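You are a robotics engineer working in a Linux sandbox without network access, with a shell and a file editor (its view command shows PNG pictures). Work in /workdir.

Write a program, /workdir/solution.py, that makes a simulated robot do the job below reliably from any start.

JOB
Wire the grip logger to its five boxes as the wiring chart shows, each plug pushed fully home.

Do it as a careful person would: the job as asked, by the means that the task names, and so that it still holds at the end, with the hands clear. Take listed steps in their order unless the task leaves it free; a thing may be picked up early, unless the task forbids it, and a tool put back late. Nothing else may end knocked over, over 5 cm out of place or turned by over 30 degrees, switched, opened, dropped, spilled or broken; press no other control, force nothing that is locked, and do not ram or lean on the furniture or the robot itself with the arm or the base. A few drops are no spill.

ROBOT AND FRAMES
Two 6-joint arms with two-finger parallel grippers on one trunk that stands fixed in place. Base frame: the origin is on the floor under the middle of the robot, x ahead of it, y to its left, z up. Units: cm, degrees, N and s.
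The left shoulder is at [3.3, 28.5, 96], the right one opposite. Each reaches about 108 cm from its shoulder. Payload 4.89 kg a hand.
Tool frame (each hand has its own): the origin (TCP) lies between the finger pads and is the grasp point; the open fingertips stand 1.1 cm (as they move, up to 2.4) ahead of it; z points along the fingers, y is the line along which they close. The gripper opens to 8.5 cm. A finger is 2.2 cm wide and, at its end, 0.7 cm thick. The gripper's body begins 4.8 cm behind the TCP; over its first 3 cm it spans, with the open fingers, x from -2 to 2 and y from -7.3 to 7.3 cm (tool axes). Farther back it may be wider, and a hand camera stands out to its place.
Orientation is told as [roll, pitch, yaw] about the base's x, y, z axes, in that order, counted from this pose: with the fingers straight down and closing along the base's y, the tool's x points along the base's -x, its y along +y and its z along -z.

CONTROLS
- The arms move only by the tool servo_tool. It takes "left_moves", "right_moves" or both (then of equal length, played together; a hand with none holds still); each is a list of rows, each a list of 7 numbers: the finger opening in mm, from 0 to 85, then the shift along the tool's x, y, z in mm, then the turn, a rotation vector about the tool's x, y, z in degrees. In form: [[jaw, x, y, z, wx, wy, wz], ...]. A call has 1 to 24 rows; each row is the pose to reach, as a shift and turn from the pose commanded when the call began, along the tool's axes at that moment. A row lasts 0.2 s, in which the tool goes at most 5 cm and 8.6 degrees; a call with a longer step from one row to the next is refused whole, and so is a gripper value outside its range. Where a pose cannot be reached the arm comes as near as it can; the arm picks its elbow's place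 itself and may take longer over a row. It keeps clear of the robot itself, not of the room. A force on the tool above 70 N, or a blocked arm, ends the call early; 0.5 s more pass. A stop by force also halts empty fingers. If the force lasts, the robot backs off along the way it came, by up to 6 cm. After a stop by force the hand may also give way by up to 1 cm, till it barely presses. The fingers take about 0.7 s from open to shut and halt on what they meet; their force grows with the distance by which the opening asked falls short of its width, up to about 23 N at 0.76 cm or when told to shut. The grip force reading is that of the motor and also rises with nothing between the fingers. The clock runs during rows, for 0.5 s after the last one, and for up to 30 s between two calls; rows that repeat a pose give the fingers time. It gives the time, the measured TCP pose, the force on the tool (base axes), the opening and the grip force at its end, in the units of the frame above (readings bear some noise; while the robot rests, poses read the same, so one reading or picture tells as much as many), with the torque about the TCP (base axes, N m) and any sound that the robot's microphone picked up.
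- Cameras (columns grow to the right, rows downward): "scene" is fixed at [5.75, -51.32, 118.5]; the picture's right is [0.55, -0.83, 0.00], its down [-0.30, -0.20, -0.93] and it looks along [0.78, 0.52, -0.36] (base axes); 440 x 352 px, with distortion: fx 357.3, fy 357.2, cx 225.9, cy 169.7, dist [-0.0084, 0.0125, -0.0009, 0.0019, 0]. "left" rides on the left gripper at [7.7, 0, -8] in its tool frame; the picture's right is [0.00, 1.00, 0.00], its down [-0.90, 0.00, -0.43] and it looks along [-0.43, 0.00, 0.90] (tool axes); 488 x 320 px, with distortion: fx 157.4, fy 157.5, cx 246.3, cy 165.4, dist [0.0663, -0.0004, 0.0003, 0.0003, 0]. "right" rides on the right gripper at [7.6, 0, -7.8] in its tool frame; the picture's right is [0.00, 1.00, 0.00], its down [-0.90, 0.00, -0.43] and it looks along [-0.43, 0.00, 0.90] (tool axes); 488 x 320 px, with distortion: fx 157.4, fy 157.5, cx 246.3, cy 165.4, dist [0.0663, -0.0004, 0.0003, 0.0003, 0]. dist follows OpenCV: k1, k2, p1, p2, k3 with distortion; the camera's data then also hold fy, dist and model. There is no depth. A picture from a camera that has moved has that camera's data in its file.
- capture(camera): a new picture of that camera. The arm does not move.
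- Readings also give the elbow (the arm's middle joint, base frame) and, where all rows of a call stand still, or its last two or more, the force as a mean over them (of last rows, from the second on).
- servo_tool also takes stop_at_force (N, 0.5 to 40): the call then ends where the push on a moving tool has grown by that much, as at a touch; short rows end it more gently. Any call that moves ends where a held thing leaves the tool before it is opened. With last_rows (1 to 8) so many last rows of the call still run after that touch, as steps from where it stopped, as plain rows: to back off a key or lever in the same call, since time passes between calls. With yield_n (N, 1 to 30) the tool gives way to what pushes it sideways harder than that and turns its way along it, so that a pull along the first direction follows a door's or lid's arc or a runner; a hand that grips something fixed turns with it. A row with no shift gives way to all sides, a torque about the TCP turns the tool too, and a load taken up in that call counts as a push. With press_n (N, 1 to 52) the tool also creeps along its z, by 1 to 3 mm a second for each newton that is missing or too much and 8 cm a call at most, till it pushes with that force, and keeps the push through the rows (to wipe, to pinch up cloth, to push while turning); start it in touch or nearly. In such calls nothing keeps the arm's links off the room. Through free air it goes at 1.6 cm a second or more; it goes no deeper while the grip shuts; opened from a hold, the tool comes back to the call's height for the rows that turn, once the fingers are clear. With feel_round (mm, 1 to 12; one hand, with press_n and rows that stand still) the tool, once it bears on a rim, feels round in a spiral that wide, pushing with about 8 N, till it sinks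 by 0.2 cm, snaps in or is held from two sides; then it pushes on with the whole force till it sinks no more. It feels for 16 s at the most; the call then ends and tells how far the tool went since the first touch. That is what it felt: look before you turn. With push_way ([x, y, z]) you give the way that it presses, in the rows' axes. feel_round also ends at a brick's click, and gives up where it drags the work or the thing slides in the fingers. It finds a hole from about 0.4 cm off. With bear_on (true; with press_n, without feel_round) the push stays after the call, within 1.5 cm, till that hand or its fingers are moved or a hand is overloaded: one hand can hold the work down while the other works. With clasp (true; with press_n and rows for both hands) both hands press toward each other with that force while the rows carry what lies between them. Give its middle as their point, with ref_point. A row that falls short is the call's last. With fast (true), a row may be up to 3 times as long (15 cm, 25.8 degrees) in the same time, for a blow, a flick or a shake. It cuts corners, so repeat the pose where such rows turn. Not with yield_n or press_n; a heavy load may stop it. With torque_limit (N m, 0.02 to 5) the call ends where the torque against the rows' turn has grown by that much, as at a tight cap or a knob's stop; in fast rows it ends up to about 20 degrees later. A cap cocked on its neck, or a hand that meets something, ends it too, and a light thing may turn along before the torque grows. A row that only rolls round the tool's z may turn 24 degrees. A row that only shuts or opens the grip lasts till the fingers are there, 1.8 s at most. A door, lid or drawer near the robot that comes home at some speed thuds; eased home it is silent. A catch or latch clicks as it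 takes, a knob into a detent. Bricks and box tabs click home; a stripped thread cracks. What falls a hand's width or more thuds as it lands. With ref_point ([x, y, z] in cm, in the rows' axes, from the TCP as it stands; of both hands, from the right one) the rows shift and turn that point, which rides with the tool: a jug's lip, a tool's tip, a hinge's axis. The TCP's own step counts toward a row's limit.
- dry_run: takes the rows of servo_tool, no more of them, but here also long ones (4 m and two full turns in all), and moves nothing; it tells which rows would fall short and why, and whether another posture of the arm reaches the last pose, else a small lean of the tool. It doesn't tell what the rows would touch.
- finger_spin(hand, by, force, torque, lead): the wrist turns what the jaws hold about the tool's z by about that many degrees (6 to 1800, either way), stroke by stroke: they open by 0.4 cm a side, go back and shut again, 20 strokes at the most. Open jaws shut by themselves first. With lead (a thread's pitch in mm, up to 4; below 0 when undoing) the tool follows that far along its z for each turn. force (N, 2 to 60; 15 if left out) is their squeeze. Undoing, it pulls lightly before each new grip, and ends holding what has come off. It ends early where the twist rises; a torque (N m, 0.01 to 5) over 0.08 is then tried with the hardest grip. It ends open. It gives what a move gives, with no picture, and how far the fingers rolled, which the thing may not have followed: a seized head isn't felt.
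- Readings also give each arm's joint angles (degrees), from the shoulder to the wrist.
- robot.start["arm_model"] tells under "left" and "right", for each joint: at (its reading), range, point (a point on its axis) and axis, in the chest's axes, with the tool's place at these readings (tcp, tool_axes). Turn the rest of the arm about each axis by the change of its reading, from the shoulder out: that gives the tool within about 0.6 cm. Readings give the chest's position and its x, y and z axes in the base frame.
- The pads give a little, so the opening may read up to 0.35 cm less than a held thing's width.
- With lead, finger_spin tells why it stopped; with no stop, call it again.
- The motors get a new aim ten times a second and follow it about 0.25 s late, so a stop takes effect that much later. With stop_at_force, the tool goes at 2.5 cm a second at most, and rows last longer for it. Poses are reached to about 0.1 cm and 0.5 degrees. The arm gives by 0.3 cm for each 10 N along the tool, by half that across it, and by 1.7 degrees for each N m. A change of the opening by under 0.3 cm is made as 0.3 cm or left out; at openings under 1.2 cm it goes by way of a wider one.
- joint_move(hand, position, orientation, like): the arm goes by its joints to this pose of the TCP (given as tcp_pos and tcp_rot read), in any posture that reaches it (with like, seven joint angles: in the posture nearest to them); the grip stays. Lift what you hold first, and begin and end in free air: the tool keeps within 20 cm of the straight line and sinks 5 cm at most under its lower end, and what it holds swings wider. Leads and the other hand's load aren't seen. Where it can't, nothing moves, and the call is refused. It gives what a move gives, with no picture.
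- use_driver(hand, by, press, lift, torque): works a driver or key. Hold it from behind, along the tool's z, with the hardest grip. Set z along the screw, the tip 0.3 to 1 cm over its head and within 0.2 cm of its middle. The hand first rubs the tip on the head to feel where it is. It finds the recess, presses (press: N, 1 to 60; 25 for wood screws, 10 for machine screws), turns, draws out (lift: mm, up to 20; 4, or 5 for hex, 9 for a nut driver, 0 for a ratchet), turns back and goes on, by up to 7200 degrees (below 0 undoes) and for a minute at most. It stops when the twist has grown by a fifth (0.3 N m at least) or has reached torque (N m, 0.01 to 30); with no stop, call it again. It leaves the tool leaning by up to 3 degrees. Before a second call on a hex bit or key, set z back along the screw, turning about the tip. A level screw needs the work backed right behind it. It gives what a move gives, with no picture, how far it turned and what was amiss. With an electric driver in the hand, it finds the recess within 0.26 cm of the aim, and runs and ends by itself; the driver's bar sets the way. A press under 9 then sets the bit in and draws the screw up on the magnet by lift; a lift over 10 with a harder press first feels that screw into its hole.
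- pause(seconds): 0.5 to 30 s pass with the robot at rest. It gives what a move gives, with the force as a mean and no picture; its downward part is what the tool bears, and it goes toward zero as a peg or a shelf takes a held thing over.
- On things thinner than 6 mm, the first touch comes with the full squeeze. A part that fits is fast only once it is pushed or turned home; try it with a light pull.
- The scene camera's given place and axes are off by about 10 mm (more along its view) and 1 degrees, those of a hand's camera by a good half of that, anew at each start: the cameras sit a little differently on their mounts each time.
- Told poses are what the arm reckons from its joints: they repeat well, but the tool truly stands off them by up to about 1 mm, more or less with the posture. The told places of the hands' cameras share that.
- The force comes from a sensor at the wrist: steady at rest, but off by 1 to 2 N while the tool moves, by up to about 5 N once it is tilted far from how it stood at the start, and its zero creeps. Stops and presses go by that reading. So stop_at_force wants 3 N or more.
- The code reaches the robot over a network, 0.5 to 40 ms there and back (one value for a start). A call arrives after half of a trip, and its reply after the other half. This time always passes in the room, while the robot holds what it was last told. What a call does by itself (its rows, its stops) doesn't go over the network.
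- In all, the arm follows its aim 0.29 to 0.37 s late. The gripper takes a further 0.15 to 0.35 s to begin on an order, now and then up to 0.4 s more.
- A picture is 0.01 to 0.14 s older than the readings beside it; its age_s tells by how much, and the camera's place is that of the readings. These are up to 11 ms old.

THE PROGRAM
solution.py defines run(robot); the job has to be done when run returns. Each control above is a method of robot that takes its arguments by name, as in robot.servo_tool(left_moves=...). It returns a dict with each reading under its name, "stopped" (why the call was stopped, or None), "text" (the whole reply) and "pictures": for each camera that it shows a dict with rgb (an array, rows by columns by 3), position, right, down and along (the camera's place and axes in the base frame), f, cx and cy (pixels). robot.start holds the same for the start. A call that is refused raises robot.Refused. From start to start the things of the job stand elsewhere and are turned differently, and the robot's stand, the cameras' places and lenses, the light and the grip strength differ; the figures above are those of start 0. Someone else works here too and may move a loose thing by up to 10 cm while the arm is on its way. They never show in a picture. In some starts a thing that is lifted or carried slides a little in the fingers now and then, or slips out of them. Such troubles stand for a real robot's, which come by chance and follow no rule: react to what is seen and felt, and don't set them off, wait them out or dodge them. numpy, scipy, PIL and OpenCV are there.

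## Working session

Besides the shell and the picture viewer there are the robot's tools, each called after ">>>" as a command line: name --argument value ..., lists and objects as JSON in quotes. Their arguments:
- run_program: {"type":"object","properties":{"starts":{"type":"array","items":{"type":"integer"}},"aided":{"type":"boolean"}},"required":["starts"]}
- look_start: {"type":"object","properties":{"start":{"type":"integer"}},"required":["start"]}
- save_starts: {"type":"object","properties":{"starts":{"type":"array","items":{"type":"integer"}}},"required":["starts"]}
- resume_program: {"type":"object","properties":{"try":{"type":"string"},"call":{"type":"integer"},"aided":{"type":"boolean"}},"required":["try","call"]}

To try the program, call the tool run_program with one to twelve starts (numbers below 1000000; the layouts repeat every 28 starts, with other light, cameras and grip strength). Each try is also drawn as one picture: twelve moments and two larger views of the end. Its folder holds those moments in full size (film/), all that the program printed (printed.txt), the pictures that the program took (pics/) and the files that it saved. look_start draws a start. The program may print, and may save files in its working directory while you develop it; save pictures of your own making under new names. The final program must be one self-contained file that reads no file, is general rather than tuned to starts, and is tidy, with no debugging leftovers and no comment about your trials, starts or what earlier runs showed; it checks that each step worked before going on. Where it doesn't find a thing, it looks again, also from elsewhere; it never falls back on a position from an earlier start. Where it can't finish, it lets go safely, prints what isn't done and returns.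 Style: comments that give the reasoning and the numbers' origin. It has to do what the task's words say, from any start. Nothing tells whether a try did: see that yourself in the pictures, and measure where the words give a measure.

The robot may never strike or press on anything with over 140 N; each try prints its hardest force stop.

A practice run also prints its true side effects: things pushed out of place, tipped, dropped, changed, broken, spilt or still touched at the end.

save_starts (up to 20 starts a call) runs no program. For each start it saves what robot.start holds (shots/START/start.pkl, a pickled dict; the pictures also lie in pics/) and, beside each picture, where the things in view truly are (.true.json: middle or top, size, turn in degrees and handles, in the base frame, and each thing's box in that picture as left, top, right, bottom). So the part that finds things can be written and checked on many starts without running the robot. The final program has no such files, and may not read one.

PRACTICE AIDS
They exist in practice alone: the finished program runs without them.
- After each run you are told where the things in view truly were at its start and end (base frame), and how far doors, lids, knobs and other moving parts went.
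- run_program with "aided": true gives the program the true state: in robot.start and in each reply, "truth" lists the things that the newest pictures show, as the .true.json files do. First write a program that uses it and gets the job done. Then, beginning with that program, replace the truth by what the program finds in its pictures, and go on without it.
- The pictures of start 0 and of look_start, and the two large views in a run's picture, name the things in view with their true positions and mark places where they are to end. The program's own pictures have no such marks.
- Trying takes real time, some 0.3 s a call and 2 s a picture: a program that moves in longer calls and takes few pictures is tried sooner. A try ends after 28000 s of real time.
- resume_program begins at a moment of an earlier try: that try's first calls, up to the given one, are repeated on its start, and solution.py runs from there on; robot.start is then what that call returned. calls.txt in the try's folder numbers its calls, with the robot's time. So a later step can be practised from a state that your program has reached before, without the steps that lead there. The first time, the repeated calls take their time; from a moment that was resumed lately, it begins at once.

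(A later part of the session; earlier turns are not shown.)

```bash
cd /workdir; ls; ls src dev runs; wc -l src/*; cat src/10_head.py src/20_view.py
```

```text
dev
pics
runs
shots
solution.py
src
start0
view
dev:
base.py
brief.py
build.py
cal0.pkl
cal15.pkl
cal22.pkl
cal23.pkl
cal26.pkl
cal4.pkl
geo.py
hooks.py
lib.py
mock.py
mont.py
show.py
story.py
t1.py
t2.py
t3.py
t4.py
t5.py

runs:
002_start1
004_start0
005_start0
006_start0
006_start15
006_start22
006_start23
006_start26
006_start4
007_start0
008_start0
008_start1
008_start2
008_start3
009_start0
009_start1
009_start2
009_start3

src:
10_head.py
20_view.py
30_plugs.py
40_arms.py
50_grasps.py
60_job.py
  145 src/10_head.py
  186 src/20_view.py
  215 src/30_plugs.py
  172 src/40_arms.py
   68 src/50_grasps.py
  314 src/60_job.py
 1100 total
"""Wire the grip logger to its five boxes.

The hand cameras first survey the row of sockets from several sides, which also shows how each
camera really sits on its mount. Then plug after plug is found on the bench, taken from above
with the camera over its cord, turned towards its socket, pushed home and checked.

Units are cm, degrees and N, in the base frame unless a comment says otherwise.
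"""
import itertools
import math
from dataclasses import dataclass

import cv2
import numpy as np
from scipy import ndimage
from scipy.optimize import least_squares
from scipy.spatial.transform import Rotation

UP = np.array([0.0, 0.0, 1.0])
HANDS = ("left", "right")


# ------------------------------------------------------------------ the things on the bench
# Sizes were measured in rectified pictures of the hand cameras.

@dataclass(frozen=True)
class Shape:
    """A kind of plug: a box-shaped body with a pin in front, and the hole that takes it."""
    length: float
    width: float
    height: float
    pin: float
    pin_width: float
    pin_height: float
    round: bool


JACK = Shape(3.0, 1.5, 1.5, 3.0, 0.64, 0.64, True)
PLUGS = {
    "black": Shape(2.6, 1.3, 1.3, 0.95, 0.55, 0.55, True),
    "red": JACK,
    "yellow": JACK,
    "white": Shape(2.6, 1.7, 1.1, 0.9, 1.2, 0.45, False),
    "green": Shape(2.6, 1.5, 1.3, 1.3, 1.17, 0.8, False),
}
RELIEF = 1.2          # length of the cone between a plug's body and its cord
CORD_RADIUS = 0.23

# The wiring chart: each socket with the lead that it takes, and its place along the row,
# counted to the left from the logger's middle socket.
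CHART = (
    ("SUPPLY", "black", 31.5), ("LEFT FINGER", "red", 19.5),
    ("POWER", "black", 8.8), ("CH A", "red", 4.4), ("CH B", "yellow", 0.0),
    ("VIDEO", "white", -4.4), ("NET", "green", -8.8),
    ("RIGHT FINGER", "yellow", -18.5), ("CAMERA", "white", -28.5), ("NETWORK", "green", -38.5),
)
# Each housing: the socket in the middle of its front, how far behind that socket it begins,
# and its width, depth and height. The last two are the camera box's lens and the room in
# which the chart stands.
HOUSINGS = (
    ("SUPPLY", 0.0, 7.4, 8.4, 7.4), ("LEFT FINGER", 0.0, 7.0, 7.0, 7.2),
    ("CH B", 0.0, 23.0, 9.0, 8.4), ("RIGHT FINGER", 0.0, 7.0, 7.0, 7.2),
    ("CAMERA", 0.0, 6.0, 6.0, 7.4), ("NETWORK", 0.0, 7.0, 8.0, 7.4),
    ("CAMERA", 3.0, 2.8, 3.2, 9.8), ("VIDEO", 11.5, 60.0, 20.0, 30.0),
)
BENCH_Z = 74.0
SOCKET_Z = BENCH_Z + 3.6
ROW_X = 86.5          # where the search for the row's front begins
BENCH_DEPTH = 25.6    # from the row's front to the bench's near edge
BENCH_HALF = 66.0     # the bench reaches at least this far to each side of the logger


def heading(yaw):
    """The level unit vector that points along this yaw."""
    return np.array([math.cos(math.radians(yaw)), math.sin(math.radians(yaw)), 0.0])


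def wrap(angle):
    return (angle + 180.0) % 360.0 - 180.0


def frame(yaw, pitch=0.0):
    """Columns: ahead (raised by pitch), to the left, and up."""
    ahead, left = heading(yaw), heading(yaw + 90.0)
    c, s = math.cos(math.radians(pitch)), math.sin(math.radians(pitch))
    return np.column_stack([c * ahead + s * UP, left, c * UP - s * ahead])


def ramp(value, low, high):
    """0 at low, 1 at high, straight in between."""
    return np.clip((value - low) / (high - low), 0.0, 1.0)


@dataclass(eq=False)
class Socket:
    name: str
    lead: str
    place: np.ndarray     # the middle of the hole's mouth
    filled: bool = False
    failures: int = 0

    @property
    def shape(self):
        return PLUGS[self.lead]


class Row:
    """The ten sockets and the housings that carry them. All face the same way."""

    def __init__(self, places, yaw=0.0):
        self.yaw = yaw
        self.axes = frame(yaw)
        self.inward = self.axes[:, 0]
        self.sockets = [Socket(name, lead, place) for (name, lead, _), place in zip(CHART, places)]
        by_name = {s.name: s.place for s in self.sockets}
        self.middle = by_name["CH B"]
        self.blocks = []      # lowest and highest corner of each housing, in the row's axes
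        for name, behind, width, depth, height in HOUSINGS:
            x, y, _ = by_name[name] @ self.axes
            self.blocks.append((np.array([x + behind, y - width / 2, BENCH_Z]),
                                np.array([x + behind + depth, y + width / 2, BENCH_Z + height])))

    def depth(self, points):
        """How far points lie behind the row's front (negative: before it)."""
        return (points - self.middle) @ self.inward

    def clearance(self, points):
        """Distance of each point from the nearest housing."""
        local = points @ self.axes
        gaps = [np.linalg.norm(np.maximum(np.maximum(low - local, local - high), 0.0), axis=-1)
                for low, high in self.blocks]
        return np.min(gaps, axis=0)

    def hides(self, eye, points, margin):
        """Whether a housing, grown by the margin, stands between the eye and each point."""
        start = (eye @ self.axes).astype(np.float32)
        way = (points @ self.axes).astype(np.float32) - start
        way[way == 0] = 1e-6
        hidden = np.zeros(points.shape[:-1], bool)
        for low, high in self.blocks:
            a, b = (low - margin - start) / way, (high + margin - start) / way
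            enter, leave = np.minimum(a, b).max(-1), np.maximum(a, b).min(-1)
            hidden |= (enter < leave) & (enter < 1.0) & (leave > 0.0)
        return hidden


# ------------------------------------------------------------------ pictures

def fingertip(opening):
    """How far the fingertips stand ahead of the TCP: 1.1 open, 2.4 shut, on a 5.7 cm link."""
    return math.sqrt(5.7 ** 2 - (opening / 2 - 0.57) ** 2) - 3.3


class View:
    """A picture of a hand's camera, with the pose of that hand."""

    def __init__(self, hand, picture, tcp, tool, opening, mount):
        self.hand, self.tcp, self.tool, self.opening = hand, tcp, tool, opening
        self.rgb = np.asarray(picture["rgb"], np.float32)
        self.told_eye = np.array(picture["position"], float)
        told = np.column_stack([picture["right"], picture["down"], picture["along"]])
        self.told_axes = Rotation.from_matrix(told).as_matrix()
        self.focus = np.array([picture["f"], picture.get("fy", picture["f"])])
        self.centre = np.array([picture["cx"], picture["cy"]])
        self.dist = np.array(picture.get("dist", np.zeros(5)), float)
        self.set_mount(mount)

    def set_mount(self, mount):
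        """mount: the camera's true shift (cm) and turn (degrees) in its told axes."""
        self.eye = self.told_eye + self.told_axes @ mount[:3]
        self.axes = self.told_axes @ Rotation.from_rotvec(mount[3:], degrees=True).as_matrix()

    def project(self, points):
        """Pixels of points, by OpenCV's lens model; far outside for points behind the camera."""
        local = (points - self.eye) @ self.axes
        depth = np.maximum(local[..., 2], 1e-3)
        x, y = np.clip(local[..., 0] / depth, -3, 3), np.clip(local[..., 1] / depth, -3, 3)
        k1, k2, p1, p2, k3 = self.dist
        r2 = np.minimum(x * x + y * y, 4.0)
        gain = 1 + r2 * (k1 + r2 * (k2 + r2 * k3))
        u = x * gain + 2 * p1 * x * y + p2 * (r2 + 2 * x * x)
        v = y * gain + 2 * p2 * x * y + p1 * (r2 + 2 * y * y)
        return np.stack([u, v], -1) * self.focus + self.centre

    def sample(self, grid):
        """The colours at a grid of points, and whether the picture shows each of them."""
        pixels = self.project(grid).astype(np.float32)
        rows, columns = self.rgb.shape[:2]
        inside = ((pixels >= 1) & (pixels <= (columns - 2, rows - 2))).all(-1)
        colours = cv2.remap(self.rgb, pixels, None, cv2.INTER_CUBIC, borderMode=cv2.BORDER_REPLICATE)
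        return np.maximum(colours, 0.0), inside & ~self.behind_fingers(grid)

    def behind_fingers(self, points):
        """Whether the gripper may be in the line of sight to each point."""
        eye = (self.eye - self.tcp) @ self.tool
        way = (points - self.eye) @ self.tool
        run = np.maximum(-way[..., 0], 1e-3)

        def crossing(x):
            share = (eye[0] - x) / run
            return np.abs(eye[1] + share * way[..., 1]), eye[2] + share * way[..., 2]

        tip, half = fingertip(self.opening), self.opening / 2
        near_y, near_z = crossing(1.3)
        far_y, far_z = crossing(-1.4)
        past_tips = near_z > tip + 0.25
        between = (far_y < half - 0.15) & (near_z > -4.5)
        # The pad's outer side slopes away for 2.5 cm; above that the links spread quickly.
        above = tip - near_z
        outside = near_y > half + 1.2 + 0.45 * above + 2.2 * np.maximum(above - 2.0, 0.0)
        return ~(past_tips | between | outside)


def plane_grid(origin, across, down, columns, rows, step):
    """Points of a plane, laid out like a picture's pixels."""
    v, u = np.mgrid[0:rows, 0:columns]
    return origin + step * (u[..., None] * across + v[..., None] * down)


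# ------------------------------------------------------------------ finding the sockets

FACE_STEP = 0.08      # cm per sample of a housing's front, a little finer than a pixel there
HOLE_HALF = 13        # samples; the pattern then stays within the 2.4 cm plate round a hole


def hole_pattern(shape):
    """A dark hole, a little wider than its pin, on an even plate."""
    size = 2 * HOLE_HALF + 1
    x, y = (np.mgrid[0:4 * size, 0:4 * size][::-1] - 2 * size + 0.5) * FACE_STEP / 4
    a, b = shape.pin_width / 2 + 0.07, shape.pin_height / 2 + 0.07
    hole = np.hypot(x, y) < a if shape.round else (np.abs(x) < a) & (np.abs(y) < b)
    hole = cv2.resize(hole.astype(np.float32), (size, size), interpolation=cv2.INTER_AREA)
    return 1.0 - cv2.GaussianBlur(hole, (0, 0), 1.3)


def hole_scores(view, middle, yaw, shape, reach_y, reach_z):
    """How like a hole the front looks round a place, so many samples to each side and up and down."""
    across, a, b = heading(yaw - 90.0), reach_y + HOLE_HALF, reach_z + HOLE_HALF
    grid = plane_grid(middle - FACE_STEP * (a * across - b * UP), across, -UP,
                      2 * a + 1, 2 * b + 1, FACE_STEP)
    colours, shown = view.sample(grid)
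    grey, pattern = colours.mean(-1), hole_pattern(shape)
    score = cv2.matchTemplate(grey, pattern, cv2.TM_CCOEFF_NORMED)
    inner = (slice(HOLE_HALF, -HOLE_HALF),) * 2
    whole = cv2.erode(shown.astype(np.uint8), np.ones(pattern.shape, np.uint8))[inner] > 0
    # Grain on an even face may look like a hole too, but is far too faint for one.
    dark = cv2.blur(grey, (5, 5))[inner] < 0.9 * cv2.blur(grey, pattern.shape)[inner]
    return np.where(whole & dark, score, 0.0)


def find_row(views):
    """The row's place, to about a centimetre, from the whole pattern of holes; None if unsure."""
    reach = int(70 / FACE_STEP)
    ys = (reach - np.arange(2 * reach + 1)) * FACE_STEP
    middle = np.array([ROW_X, 0.0, SOCKET_Z])
    profiles = {}
    for shape in set(PLUGS.values()):
        # The uncorrected cameras put a hole up to 1.5 cm too high or low and 0.6 cm aside.
        best = np.max([hole_scores(v, middle, 0.0, shape, reach, 20).max(0) for v in views], axis=0)
        profiles[shape] = ndimage.uniform_filter1d(
            ndimage.maximum_filter1d(ramp(best, 0.7, 0.9), 13), 9)
    votes = sum(np.interp(-(ys + offset), -ys, profiles[PLUGS[lead]], 0.0, 0.0)
                for _, lead, offset in CHART)
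    y = ys[votes.argmax()]
    if votes.max() < 5.5 or votes.max() < votes[np.abs(ys - y) > 2.5].max() + 1.0:
        return None
    return Row([middle + (0.0, y + offset, 0.0) for _, _, offset in CHART])


def see_hole(view, socket, yaw, reach):
    """The pixel of a socket's hole if it shows within so many samples of its expected place."""
    score = hole_scores(view, socket.place, yaw, socket.shape, reach, reach)
    v, u = np.unravel_index(score.argmax(), score.shape)
    if not (0 < u < 2 * reach and 0 < v < 2 * reach) or score[v - 1:v + 2, u - 1:u + 2].min() < 0.6:
        return None
    if score[v, u] < 0.86:    # lettering reaches 0.8, clear holes 0.9 and more
        return None

    def peak(a, b, c):
        return 0.5 * (a - c) / min(a - 2 * b + c, -1e-6)

    right, down = u + peak(*score[v, u - 1:u + 2]) - reach, v + peak(*score[v - 1:v + 2, u]) - reach
    return view.project(socket.place + FACE_STEP * (right * heading(yaw - 90.0) - down * UP))


def adjust(views, row):
    """Fit both camera mounts and all sockets to the holes in the views (bundle adjustment).

    Returns the row, the mounts, and for each hand the number of holes that agree with the fit.
    """
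    offsets = np.array([offset for _, _, offset in CHART])
    # Spread of a mount's shift and turn, as the robot's description gives them.
    mount_spread = np.tile([0.5, 0.5, 0.9, 0.6, 0.6, 0.6], 2)
    pixel_spread = 0.25

    def unpack(values):
        mounts = dict(zip(HANDS, values[:12].reshape(2, 6)))
        x, y, yaw = values[12:15]
        places = (x, y, SOCKET_Z) + offsets[:, None] * heading(yaw + 90.0) + values[15:].reshape(-1, 3)
        for view in views:
            view.set_mount(mounts[view.hand])
        return mounts, places, yaw

    def misses(values):
        places = unpack(values)[1]
        return [views[i].project(places[seen]) - pixels for i, seen, pixels in sightings]

    def residuals(values):
        # A socket is held loosely to the row's pattern, so that a hidden one has a place too.
        return np.concatenate([values[:12] / mount_spread, values[14:15] / 3.0, values[15:] / 0.06]
                              + [miss.ravel() / pixel_spread for miss in misses(values)])

    values = np.concatenate([np.zeros(12), row.middle[:2], np.zeros(1 + 3 * len(CHART))])
    mounts = unpack(values)[0]
    agreeing = dict.fromkeys(HANDS, 0)
    for reach in (20, 8, 5):
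        sightings = []
        for i, view in enumerate(views):
            found = {j: see_hole(view, s, row.yaw, reach) for j, s in enumerate(row.sockets)}
            seen = [j for j in found if found[j] is not None]
            if seen:
                sightings.append((i, seen, np.array([found[j] for j in seen])))
        if not sightings:
            return row, mounts, agreeing
        values = least_squares(residuals, values, loss="soft_l1", f_scale=1.5, max_nfev=40).x
        mounts, places, yaw = unpack(values)
        row = Row(places, yaw)
    for (i, _, _), miss in zip(sightings, misses(values)):
        agreeing[views[i].hand] += int((np.linalg.norm(miss, axis=1) < 0.7).sum())
    return row, mounts, agreeing
```

```bash
cd /workdir; cat src/30_plugs.py
```

```text
# ------------------------------------------------------------------ finding the plugs

PLAN_STEP = 0.1
PLAN_Z = BENCH_Z + 0.5    # between the middle of a lying cord and that of a lying plug
BOX_CORNERS = np.array([[x, y, z] for x in (-0.5, 0.5) for y in (-0.5, 0.5) for z in (-0.5, 0.5)])


@dataclass(eq=False)
class Plug:
    lead: str
    centre: np.ndarray    # of the body
    yaw: float            # the way that the pin points
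    pitch: float = 0.0
    match: float = 1.0
    failures: int = 0

    @property
    def shape(self):
        return PLUGS[self.lead]

    @property
    def axes(self):
        return frame(self.yaw, self.pitch)

    def parts(self):
        return [self.centre + part @ self.axes.T for part in plug_parts(self.shape)]


def plug_parts(shape):
    """Corners of the body, the strain relief, the cord's beginning and the pin, in a plug's axes."""
    def ring(x, radius):
        return [(x, radius * math.cos(a), radius * math.sin(a)) for a in np.arange(8) * math.pi / 4]

    rear, front = -shape.length / 2, shape.length / 2
    body = BOX_CORNERS * (np.array([shape.length, shape.width, shape.height]) - 0.06)  # round edges
    relief = ring(rear, 0.43) + ring(rear - RELIEF, 0.29)
    cord = ring(rear - RELIEF, CORD_RADIUS) + ring(rear - RELIEF - 0.5, CORD_RADIUS)
    if shape.round:
        pin = ring(front, shape.pin_width / 2) + ring(front + shape.pin, shape.pin_width / 2)
    else:
        pin = BOX_CORNERS * (shape.pin, shape.pin_width, shape.pin_height) + (front + shape.pin / 2, 0, 0)
    return [np.array(part) for part in (body, relief, cord, pin)]


def outside_by(corners, points):
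    """How far 2-D points lie outside the convex hull of the corners (negative: inside)."""
    hull = corners[cv2.convexHull(corners.astype(np.float32), returnPoints=False).ravel()]
    sides = np.roll(hull, -1, axis=0) - hull
    normals = sides[:, ::-1] * (1, -1) / np.maximum(np.linalg.norm(sides, axis=1), 1e-9)[:, None]
    return (points @ normals.T - (hull * normals).sum(1)).max(-1)


def lead_colours(tint):
    """How much of each lead's colour (0 to 1) there is in colours given relative to the bench's.

    Each ramp's middle lies half way between the grey bench and the lead, so that an edge is
    found in the same place in a sharp picture and in a soft one.
    """
    red, green, blue = np.moveaxis(tint, -1, 0)
    light = tint.mean(-1)
    scale = np.maximum(light, 0.5)
    plain = 1.0 - ramp((tint.max(-1) - tint.min(-1)) / scale, 0.25, 0.45)
    return {
        "red": ramp((red - 1.8 * green + 0.8 * blue) / scale, 0.15, 0.9) * (red > green),
        "yellow": ramp((green - blue) / scale, 0.15, 0.65) * ramp((red - green) / scale, -0.15, 0.0),
        "green": ramp((green - red) / scale, 0.12, 0.6) * ramp((green - blue) / scale, 0.0, 0.15),
        "black": ramp(light, 0.75, 0.35) * plain,
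        "white": ramp(light, 1.06, 1.36) * plain,
    }


class Plan:
    """A view redrawn on the bench top, with the colour of each lead marked in it."""

    def __init__(self, view, row):
        self.view, self.row = view, row
        self.corner = np.array([row.middle[0] - BENCH_DEPTH, view.eye[1] - 34.0, PLAN_Z])
        self.grid = plane_grid(self.corner, heading(0.0), heading(90.0), 350, 680, PLAN_STEP)
        colours, self.shown = view.sample(self.grid)
        self.shown &= ~row.hides(view.eye, self.grid, 0.25)
        # Flatter than about 25 degrees a plug is a few pixels long and hides what lies behind it.
        away = np.linalg.norm(self.grid[..., :2] - view.eye[:2], axis=-1)
        self.slant = away / (view.eye[2] - PLAN_Z)
        on_bench = self.grid - (self.grid - view.eye) * (PLAN_Z - BENCH_Z) / (PLAN_Z - view.eye[2])
        self.shown &= (self.slant < 2.1) & (row.depth(on_bench) > -BENCH_DEPTH + 0.3)
        self.shown &= np.abs(on_bench[..., 1] - row.middle[1]) < BENCH_HALF
        for socket in row.sockets:
            if socket.filled:
                self.blank(seated_plug(socket, row))
        self.bench = np.median(colours[self.shown], axis=0) if self.shown.any() else np.ones(3)
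        self.tint = colours / self.bench_colours(colours)
        self.colours = {lead: c * self.shown for lead, c in lead_colours(self.tint).items()}

    def bench_colours(self, colours):
        """The bare bench's colour at each place, so that soft shadows and the cast drop out."""
        local = np.broadcast_to(self.bench, colours.shape)
        for darkest, brightest in ((0.6, 1.2), (0.75, 1.1)):
            tint = colours / local
            light = tint.mean(-1)
            bare = self.shown & (light > darkest) & (light < brightest) & (np.ptp(tint, axis=-1) < 0.15)
            bare = cv2.erode(bare.astype(np.float32), np.ones((3, 3)))
            weight = cv2.GaussianBlur(bare, (0, 0), 13.0)[..., None]
            total = cv2.GaussianBlur(colours * bare[..., None], (0, 0), 13.0)
            local = (total + 0.01 * local) / (weight + 0.01)
        return np.maximum(local, 1.0)

    def cast(self, points):
        """Where points appear in the plan (x, y), as seen from the camera."""
        eye = self.view.eye
        return eye[:2] + (points[..., :2] - eye[:2]) * (PLAN_Z - eye[2]) / (points[..., 2:] - eye[2])

    def cells(self, xy):
        return (xy - self.corner[:2]) / PLAN_STEP

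    def blank(self, plug):
        shown = self.shown.astype(np.uint8)
        for part in plug.parts()[:2]:
            hull = cv2.convexHull(np.round(self.cells(self.cast(part))).astype(np.int32))
            cv2.fillConvexPoly(shown, hull, 0)
            cv2.polylines(shown, [hull], True, 0, 5)
        self.shown = shown > 0

    def window(self, xy, reach):
        column, line = np.round(self.cells(xy)).astype(int)
        n = int(reach / PLAN_STEP)
        return (slice(max(line - n, 0), max(line + n + 1, 0)),
                slice(max(column - n, 0), max(column + n + 1, 0)))

    def slant_at(self, xy):
        return np.linalg.norm(xy - self.view.eye[:2]) / (self.view.eye[2] - PLAN_Z)

    def shows(self, xy):
        """Whether a plug at this place would be in plain sight."""
        near = self.window(xy, 1.5)
        shown = self.shown[near]
        return shown.size > 600 and shown.mean() > 0.9 and self.slant_at(xy) < 1.1

    def find_plugs(self, lead):
        """The plugs of this colour that lie in sight, best match first."""
        # A body is at least 1.3 cm wide, a cord under 0.5 cm.
        thickness = cv2.distanceTransform((self.colours[lead] > 0.5).astype(np.uint8), cv2.DIST_L2, 5)
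        thickness = cv2.GaussianBlur(thickness, (0, 0), 2.0) * PLAN_STEP
        found = []
        for _ in range(7):
            line, column = np.unravel_index(thickness.argmax(), thickness.shape)
            if thickness[line, column] < 0.3:
                break
            cv2.circle(thickness, (int(column), int(line)), 15, 0.0, -1)
            plug = self.fit_plug(lead, self.grid[line, column, :2])
            if plug.match > 0.5:
                found.append(plug)
        plugs = []
        for plug in sorted(found, key=lambda p: -p.match):
            if all(np.linalg.norm(plug.centre - other.centre) > 1.2 for other in plugs):
                plugs.append(plug)
        return plugs

    def fit_plug(self, lead, xy):
        """Fit the outline of a plug that lies flat to the colour round a place."""
        shape = PLUGS[lead]
        near = self.window(xy, 4.6)
        points = self.grid[near][..., :2].reshape(-1, 2)
        colour = self.colours[lead][near].ravel()
        # Another lead may lie over the plug; black is left out, as shadows share it.
        others = [self.colours[k][near].ravel() for k in PLUGS if k not in (lead, "black")]
        trust = self.shown[near].ravel() * (1.0 - np.max(others, axis=0))
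        z = BENCH_Z + shape.height / 2

        def outline(pose, where):
            parts = Plug(lead, np.array([pose[0], pose[1], z]), pose[2]).parts()
            body, relief, cord, pin = (outside_by(self.cast(part), where) for part in parts)
            return body, np.minimum(relief, cord), pin

        def misfit(pose, use):
            body, tail, pin = outline(pose, points[use])
            expected = 0.5 - 0.5 * np.tanh(np.minimum(body, tail) / 0.14)
            # The pin is chrome: it may show any colour, and may stand before the body.
            return (expected - colour[use]) * trust[use] * (0.3 + 0.7 * ramp(pin, -0.05, 0.15))

        start = xy + (self.view.eye[:2] - xy) * (z - PLAN_Z) / (self.view.eye[2] - PLAN_Z)
        sparse = np.flatnonzero(np.linalg.norm(points - xy, axis=1) < 3.0)[::5]
        rough = min(range(0, 180, 15), key=lambda a: sum(
            np.square(misfit((*start, a + half), sparse)).sum() for half in (0, 180)))
        fits = []
        for yaw in (rough, rough + 180.0):
            pose = np.array([*start, yaw])
            for margin, every in ((0.9, 5), (0.45, 2)):
                body, tail, _ = outline(pose, points)
                use = np.flatnonzero(np.minimum(body, tail) < margin)[::every]
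                if len(use) > 10:
                    pose = least_squares(misfit, pose, args=(use,), x_scale=(1, 1, 30), max_nfev=15,
                                         loss="soft_l1", f_scale=0.3, xtol=1e-4, ftol=1e-3).x
            body, tail, pin = outline(pose, points)

            def share(region, unseen):
                """Mean colour of a region; what can't be seen counts as the given value."""
                mixed = colour * trust + unseen * (1.0 - trust)
                return mixed[region].mean() if region.any() else unseen

            ahead = (points - self.cast(np.array([pose[0], pose[1], z]))) @ heading(pose[2])[:2]
            rim = (body > 0.15) & (body < 0.5) & (tail > 0.15) & (pin > 0.1)
            # Filled body, bare rim; the relief behind and nothing in front tell the way round.
            match = (share(body < -0.1, 0.4) - share(rim, 0.15)
                     + 0.3 * (share((tail < -0.05) & (body > 0.1), 0.5) - 1.0)
                     - 0.3 * share((body > 0.2) & (body < 1.2) & (ahead > 0) & (pin < 0.1), 0.3)
                     * (0.5 if lead == "white" else 1.0))
            fits.append(Plug(lead, np.array([pose[0], pose[1], z]), wrap(pose[2]), match=match))
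        return max(fits, key=lambda p: p.match)


def seated_plug(socket, row, gap=0.0):
    """The plug as it sits in its socket, with a gap between its body and the plate."""
    return Plug(socket.lead, socket.place - (socket.shape.length / 2 + gap) * row.inward, row.yaw)
```

```bash
cd /workdir; cat src/40_arms.py src/50_grasps.py
```

```text
# ------------------------------------------------------------------ the arms

# From robot.start["arm_model"]: the foot of the left arm's first axis, the hand's offset from the
# plane of the arm, the link between the wrist's joints, and the TCP's distance from the last one.
SHOULDER = np.array([6.0, 42.0, 96.0])
ARM_OFFSET, WRIST_LINK, HAND_LENGTH = 13.3, 10.0, 24.2
SPAN_LIMIT = 80.0     # upper arm and forearm measure 81.7, and shouldn't be stretched straight
SPIN_LIMIT = 173.5    # the last joint stops at 175
CAMERA_AT = np.array([7.65, 0.0, -7.9])
ROW_STEP, ROW_TURN = 4.5, 8.2    # a little under what servo_tool allows in a row
ROWS_PER_CALL = 21    # keeps the turn of a call under 180 degrees


@dataclass(frozen=True)
class Pose:
    """A pose of the tool in which the fingers close along a level line."""
    place: np.ndarray
    yaw: float            # from the camera towards the fingers; not wrapped, as the wrist's turns count
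    tilt: float = 0.0     # how far the fingers lean that way

    @property
    def axes(self):
        return frame(self.yaw, self.tilt) * (-1.0, 1.0, -1.0)

    def moved(self, shift):
        return Pose(self.place + shift, self.yaw, self.tilt)

    def at_height(self, z):
        return self.moved(UP * (z - self.place[2]))


def camera_pose(eye, yaw, tilt):
    """The pose that puts the hand's camera at a place."""
    pose = Pose(np.array(eye, float), yaw, tilt)
    return pose.moved(-pose.axes @ CAMERA_AT)


def side_of(hand):
    return 1.0 if hand == "left" else -1.0


def posture(hand, pose):
    """The angle of the last joint, not wrapped, and the span from the shoulder to the wrist."""
    axes = pose.axes
    wrist = pose.place - HAND_LENGTH * axes[:, 2] - SHOULDER * (1.0, side_of(hand), 1.0)
    aside = math.asin(min(ARM_OFFSET / math.hypot(*wrist[:2]), 1.0))
    plane = math.degrees(math.atan2(wrist[1], wrist[0]) + side_of(hand) * aside)
    link = np.cross(axes[:, 2], heading(plane + 90.0))
    link /= np.linalg.norm(link)
    end = wrist - WRIST_LINK * link
    spin = math.degrees(math.atan2(-link @ axes[:, 1], -link @ axes[:, 0]))
    rough = pose.yaw - plane
    return rough + wrap(spin - rough), math.hypot(end @ heading(plane), end[2])


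def within_spin(hand, pose):
    """The pose, turned back as far as the last joint needs it."""
    for _ in range(2):
        spin = posture(hand, pose)[0]
        pose = Pose(pose.place, pose.yaw - spin + np.clip(spin, -SPIN_LIMIT, SPIN_LIMIT), pose.tilt)
    return pose


def unwound(hand, pose):
    """The same pose, with its yaw counted the way that the last joint can turn."""
    return Pose(pose.place, pose.yaw - 360.0 * round(posture(hand, pose)[0] / 360.0), pose.tilt)


def in_reach(hand, *poses):
    return all(abs(spin) < SPIN_LIMIT + 0.3 and span < SPAN_LIMIT
               for spin, span in (posture(hand, pose) for pose in poses))


def gripper_points(opening):
    """Points along the edges of the gripper and its camera, in the tool's axes."""
    tip, half = fingertip(opening), opening / 2
    finger = [(1.1, 0.0, tip), (1.1, half + 0.7, tip), (1.3, half + 1.8, 0.0), (1.7, half + 3.4, -2.0),
              (2.0, 6.8, -4.8), (2.0, 7.3, -7.8)]
    middle = [(1.1, half, tip), (1.7, half, -2.0), (2.0, 0.0, -4.8), (4.0, 0.0, -6.5)]
    camera = [(4.0, 2.1, -9.0), (9.6, 2.1, -7.1), (9.6, 0.0, -7.1), (11.0, 0.0, -10.0), (11.0, 2.1, -10.0)]
    bracket = [(-3.0, 2.0, -7.5), (-6.5, 2.0, -7.5), (-6.5, 0.0, -7.5)]
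    mirrored = [[(-x, y, z) for x, y, z in edge] for edge in (finger, middle)]
    points = np.vstack([np.linspace(a, b, 5) for edge in [finger, middle, camera, bracket] + mirrored
                        for a, b in zip(edge, edge[1:])])
    return np.vstack([points, points * (1.0, -1.0, 1.0)])


class Rig:
    """Moves the hands through poses of the base frame, and takes pictures."""

    def __init__(self, robot):
        self.robot = robot
        self.reading = robot.start
        self.jaws = {hand: min(self.width(hand), 8.5) for hand in HANDS}
        self.mounts = {hand: np.zeros(6) for hand in HANDS}

    def width(self, hand):
        return self.reading[hand + "_width"]

    def force(self, hand):
        return np.array(self.reading[hand + "_contact_force"], float)

    def tool(self, hand):
        """The TCP and the tool's axes as they read."""
        turn = Rotation.from_euler("xyz", self.reading[hand + "_tcp_rot"], degrees=True)
        return np.array(self.reading[hand + "_tcp_pos"], float), turn.as_matrix() * (-1.0, 1.0, -1.0)

    def pose(self, hand):
        _, pitch, yaw = self.reading[hand + "_tcp_rot"]
        return unwound(hand, Pose(self.tool(hand)[0], yaw, -pitch))

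    def look(self, hand):
        picture = self.robot.capture(camera=hand)["pictures"][hand]
        return View(hand, picture, *self.tool(hand), self.width(hand), self.mounts[hand])

    def servo(self, rows, **options):
        """rows: for each hand, shifts (cm) and turns in its tool's axes. True if nothing stopped them."""
        moves = {hand + "_moves": [[10.0 * self.jaws[hand], *map(float, 10.0 * shift), *map(float, turn)]
                                   for shift, turn in rows[hand]] for hand in rows}
        self.reading = self.robot.servo_tool(**moves, **options)
        return not self.reading["stopped"]

    def steps(self, hand, path, step):
        """Poses, one row apart, from where the hand is along straight lines through the path."""
        poses = [self.pose(hand)]
        for goal in path:
            start = poses[-1]
            shift, turn, lean = goal.place - start.place, goal.yaw - start.yaw, goal.tilt - start.tilt
            # The joint's limit may hold the yaw back on the way, so the rows keep some room for it.
            count = max(math.ceil(np.linalg.norm(shift) / step),
                        math.ceil((math.hypot(turn, lean) + 1.0) / ROW_TURN))
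            poses += [within_spin(hand, Pose(start.place + k * shift, start.yaw + k * turn,
                                             start.tilt + k * lean))
                      for k in np.arange(1, count + 1) / count]
        return poses[1:]

    def follow(self, paths, step=ROW_STEP, **options):
        """Move hands together, each through its poses. True if they arrived."""
        steps = {hand: self.steps(hand, path, step) for hand, path in paths.items()}
        count = max(map(len, steps.values()))
        steps = {hand: poses + poses[-1:] * (count - len(poses)) for hand, poses in steps.items()}
        for first in range(0, count, ROWS_PER_CALL):
            rows = {}
            for hand, poses in steps.items():
                tcp, axes = self.tool(hand)
                if first and not self.is_at(hand, poses[first - 1], 0.45):
                    return False
                rows[hand] = [((pose.place - tcp) @ axes,
                               Rotation.from_matrix(axes.T @ pose.axes).as_rotvec(degrees=True))
                              for pose in poses[first:first + ROWS_PER_CALL]]
            if not self.servo(rows, **options):
                return False
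        return all(self.is_at(hand, poses[-1], 0.6) for hand, poses in steps.items())

    def move(self, hand, *path, **options):
        return self.follow({hand: path}, **options)

    def is_at(self, hand, pose, slack):
        return np.linalg.norm(self.tool(hand)[0] - pose.place) < slack

    def nudge(self, hand, shift, count=1, **options):
        """Shift the hand's aim in so many rows. Unlike move, this adds to a push that is under way."""
        local = shift @ self.tool(hand)[1]
        return self.servo({hand: [(local * k / count, np.zeros(3)) for k in range(1, count + 1)]}, **options)

    def set_jaws(self, hand, opening):
        """Open or shut the fingers where they stand, and tell their width then."""
        self.jaws[hand] = opening
        self.nudge(hand, np.zeros(3), 3)
        return self.width(hand)


# ------------------------------------------------------------------ planning a grasp

TRAVEL_Z = BENCH_Z + 14.0     # of the TCP: a held plug then clears the highest housing by 1.5 cm
SETBACK = 1.9         # from a body's front to the pads' middle; the gripper's links reach 1.6 ahead
STANDOFF = 0.8        # between a pin and the plate while the plug comes down before its socket
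SIDE_ROOM = 0.7       # between each open finger and the body
TIP_HEIGHT = 0.25     # of the fingertips above the bench
# A slight lean keeps the gripper's links off the housing; more of it lengthens the arm's reach.
TILTS = (6.0, 0.0, 12.0, 18.0, 24.0, -8.0)


@dataclass(eq=False)
class Grasp:
    hand: str
    plug: Plug
    pose: Pose
    offset: np.ndarray    # from the TCP to the body's middle: ahead, to the left and up
    backwards: bool       # the camera is over the pin, which serves only to lay the plug elsewhere
    cost: float

    @property
    def opening(self):
        return self.plug.shape.width + 2 * SIDE_ROOM

    def carrying(self, plug):
        """The pose that brings the held plug to where the given one is."""
        yaw = plug.yaw + 180.0 * self.backwards
        return unwound(self.hand, Pose(plug.centre - frame(yaw) @ self.offset, yaw, self.pose.tilt))

    def before(self, socket, row):
        return self.carrying(seated_plug(socket, row, socket.shape.pin + STANDOFF))

    def reaches(self, socket, row):
        before = self.before(socket, row)
        beyond = self.carrying(seated_plug(socket, row, -1.0))
        return not self.backwards and in_reach(self.hand, before.at_height(TRAVEL_Z), beyond)


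def has_room(pose, opening, row, margin=0.4):
    """Whether the gripper stays off the housings in this pose. It comes and goes straight from above."""
    return row.clearance(pose.place + gripper_points(opening) @ pose.axes.T).min() > margin


def grasps_of(plug, row):
    """All ways to pinch the plug's body from above, cheapest first."""
    shape, found = plug.shape, []
    for hand, backwards, tilt in itertools.product(HANDS, (False, True), TILTS):
        lean = math.radians(tilt)
        tip_z = BENCH_Z + TIP_HEIGHT + 1.1 * abs(math.sin(lean))
        grip = plug.centre + heading(plug.yaw) * (0.0 if backwards else shape.length / 2 - SETBACK)
        wanted = Pose(grip, plug.yaw + 180.0 * backwards, tilt)
        back = (grip[2] - tip_z) / math.cos(lean) - fingertip(shape.width)
        wanted = unwound(hand, wanted.moved(back * wanted.axes[:, 2]))
        # Where the wrist can't turn far enough, the closing pads turn the plug the last degrees.
        pose = within_spin(hand, wanted)
        grasp = Grasp(hand, plug, pose, (plug.centre - wanted.place) @ frame(wanted.yaw), backwards,
                      0.5 * TILTS.index(tilt) + 0.3 * abs(pose.yaw - wanted.yaw)
                      - 0.05 * side_of(hand) * plug.centre[1])
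        if in_reach(hand, pose, pose.at_height(TRAVEL_Z)) and has_room(pose, grasp.opening, row):
            found.append(grasp)
    return sorted(found, key=lambda g: g.cost)


def grasp_for(socket, grasps, row):
    """The cheapest of the grasps that can also put the plug into the socket."""
    return next((grasp for grasp in grasps if grasp.reaches(socket, row)), None)
```

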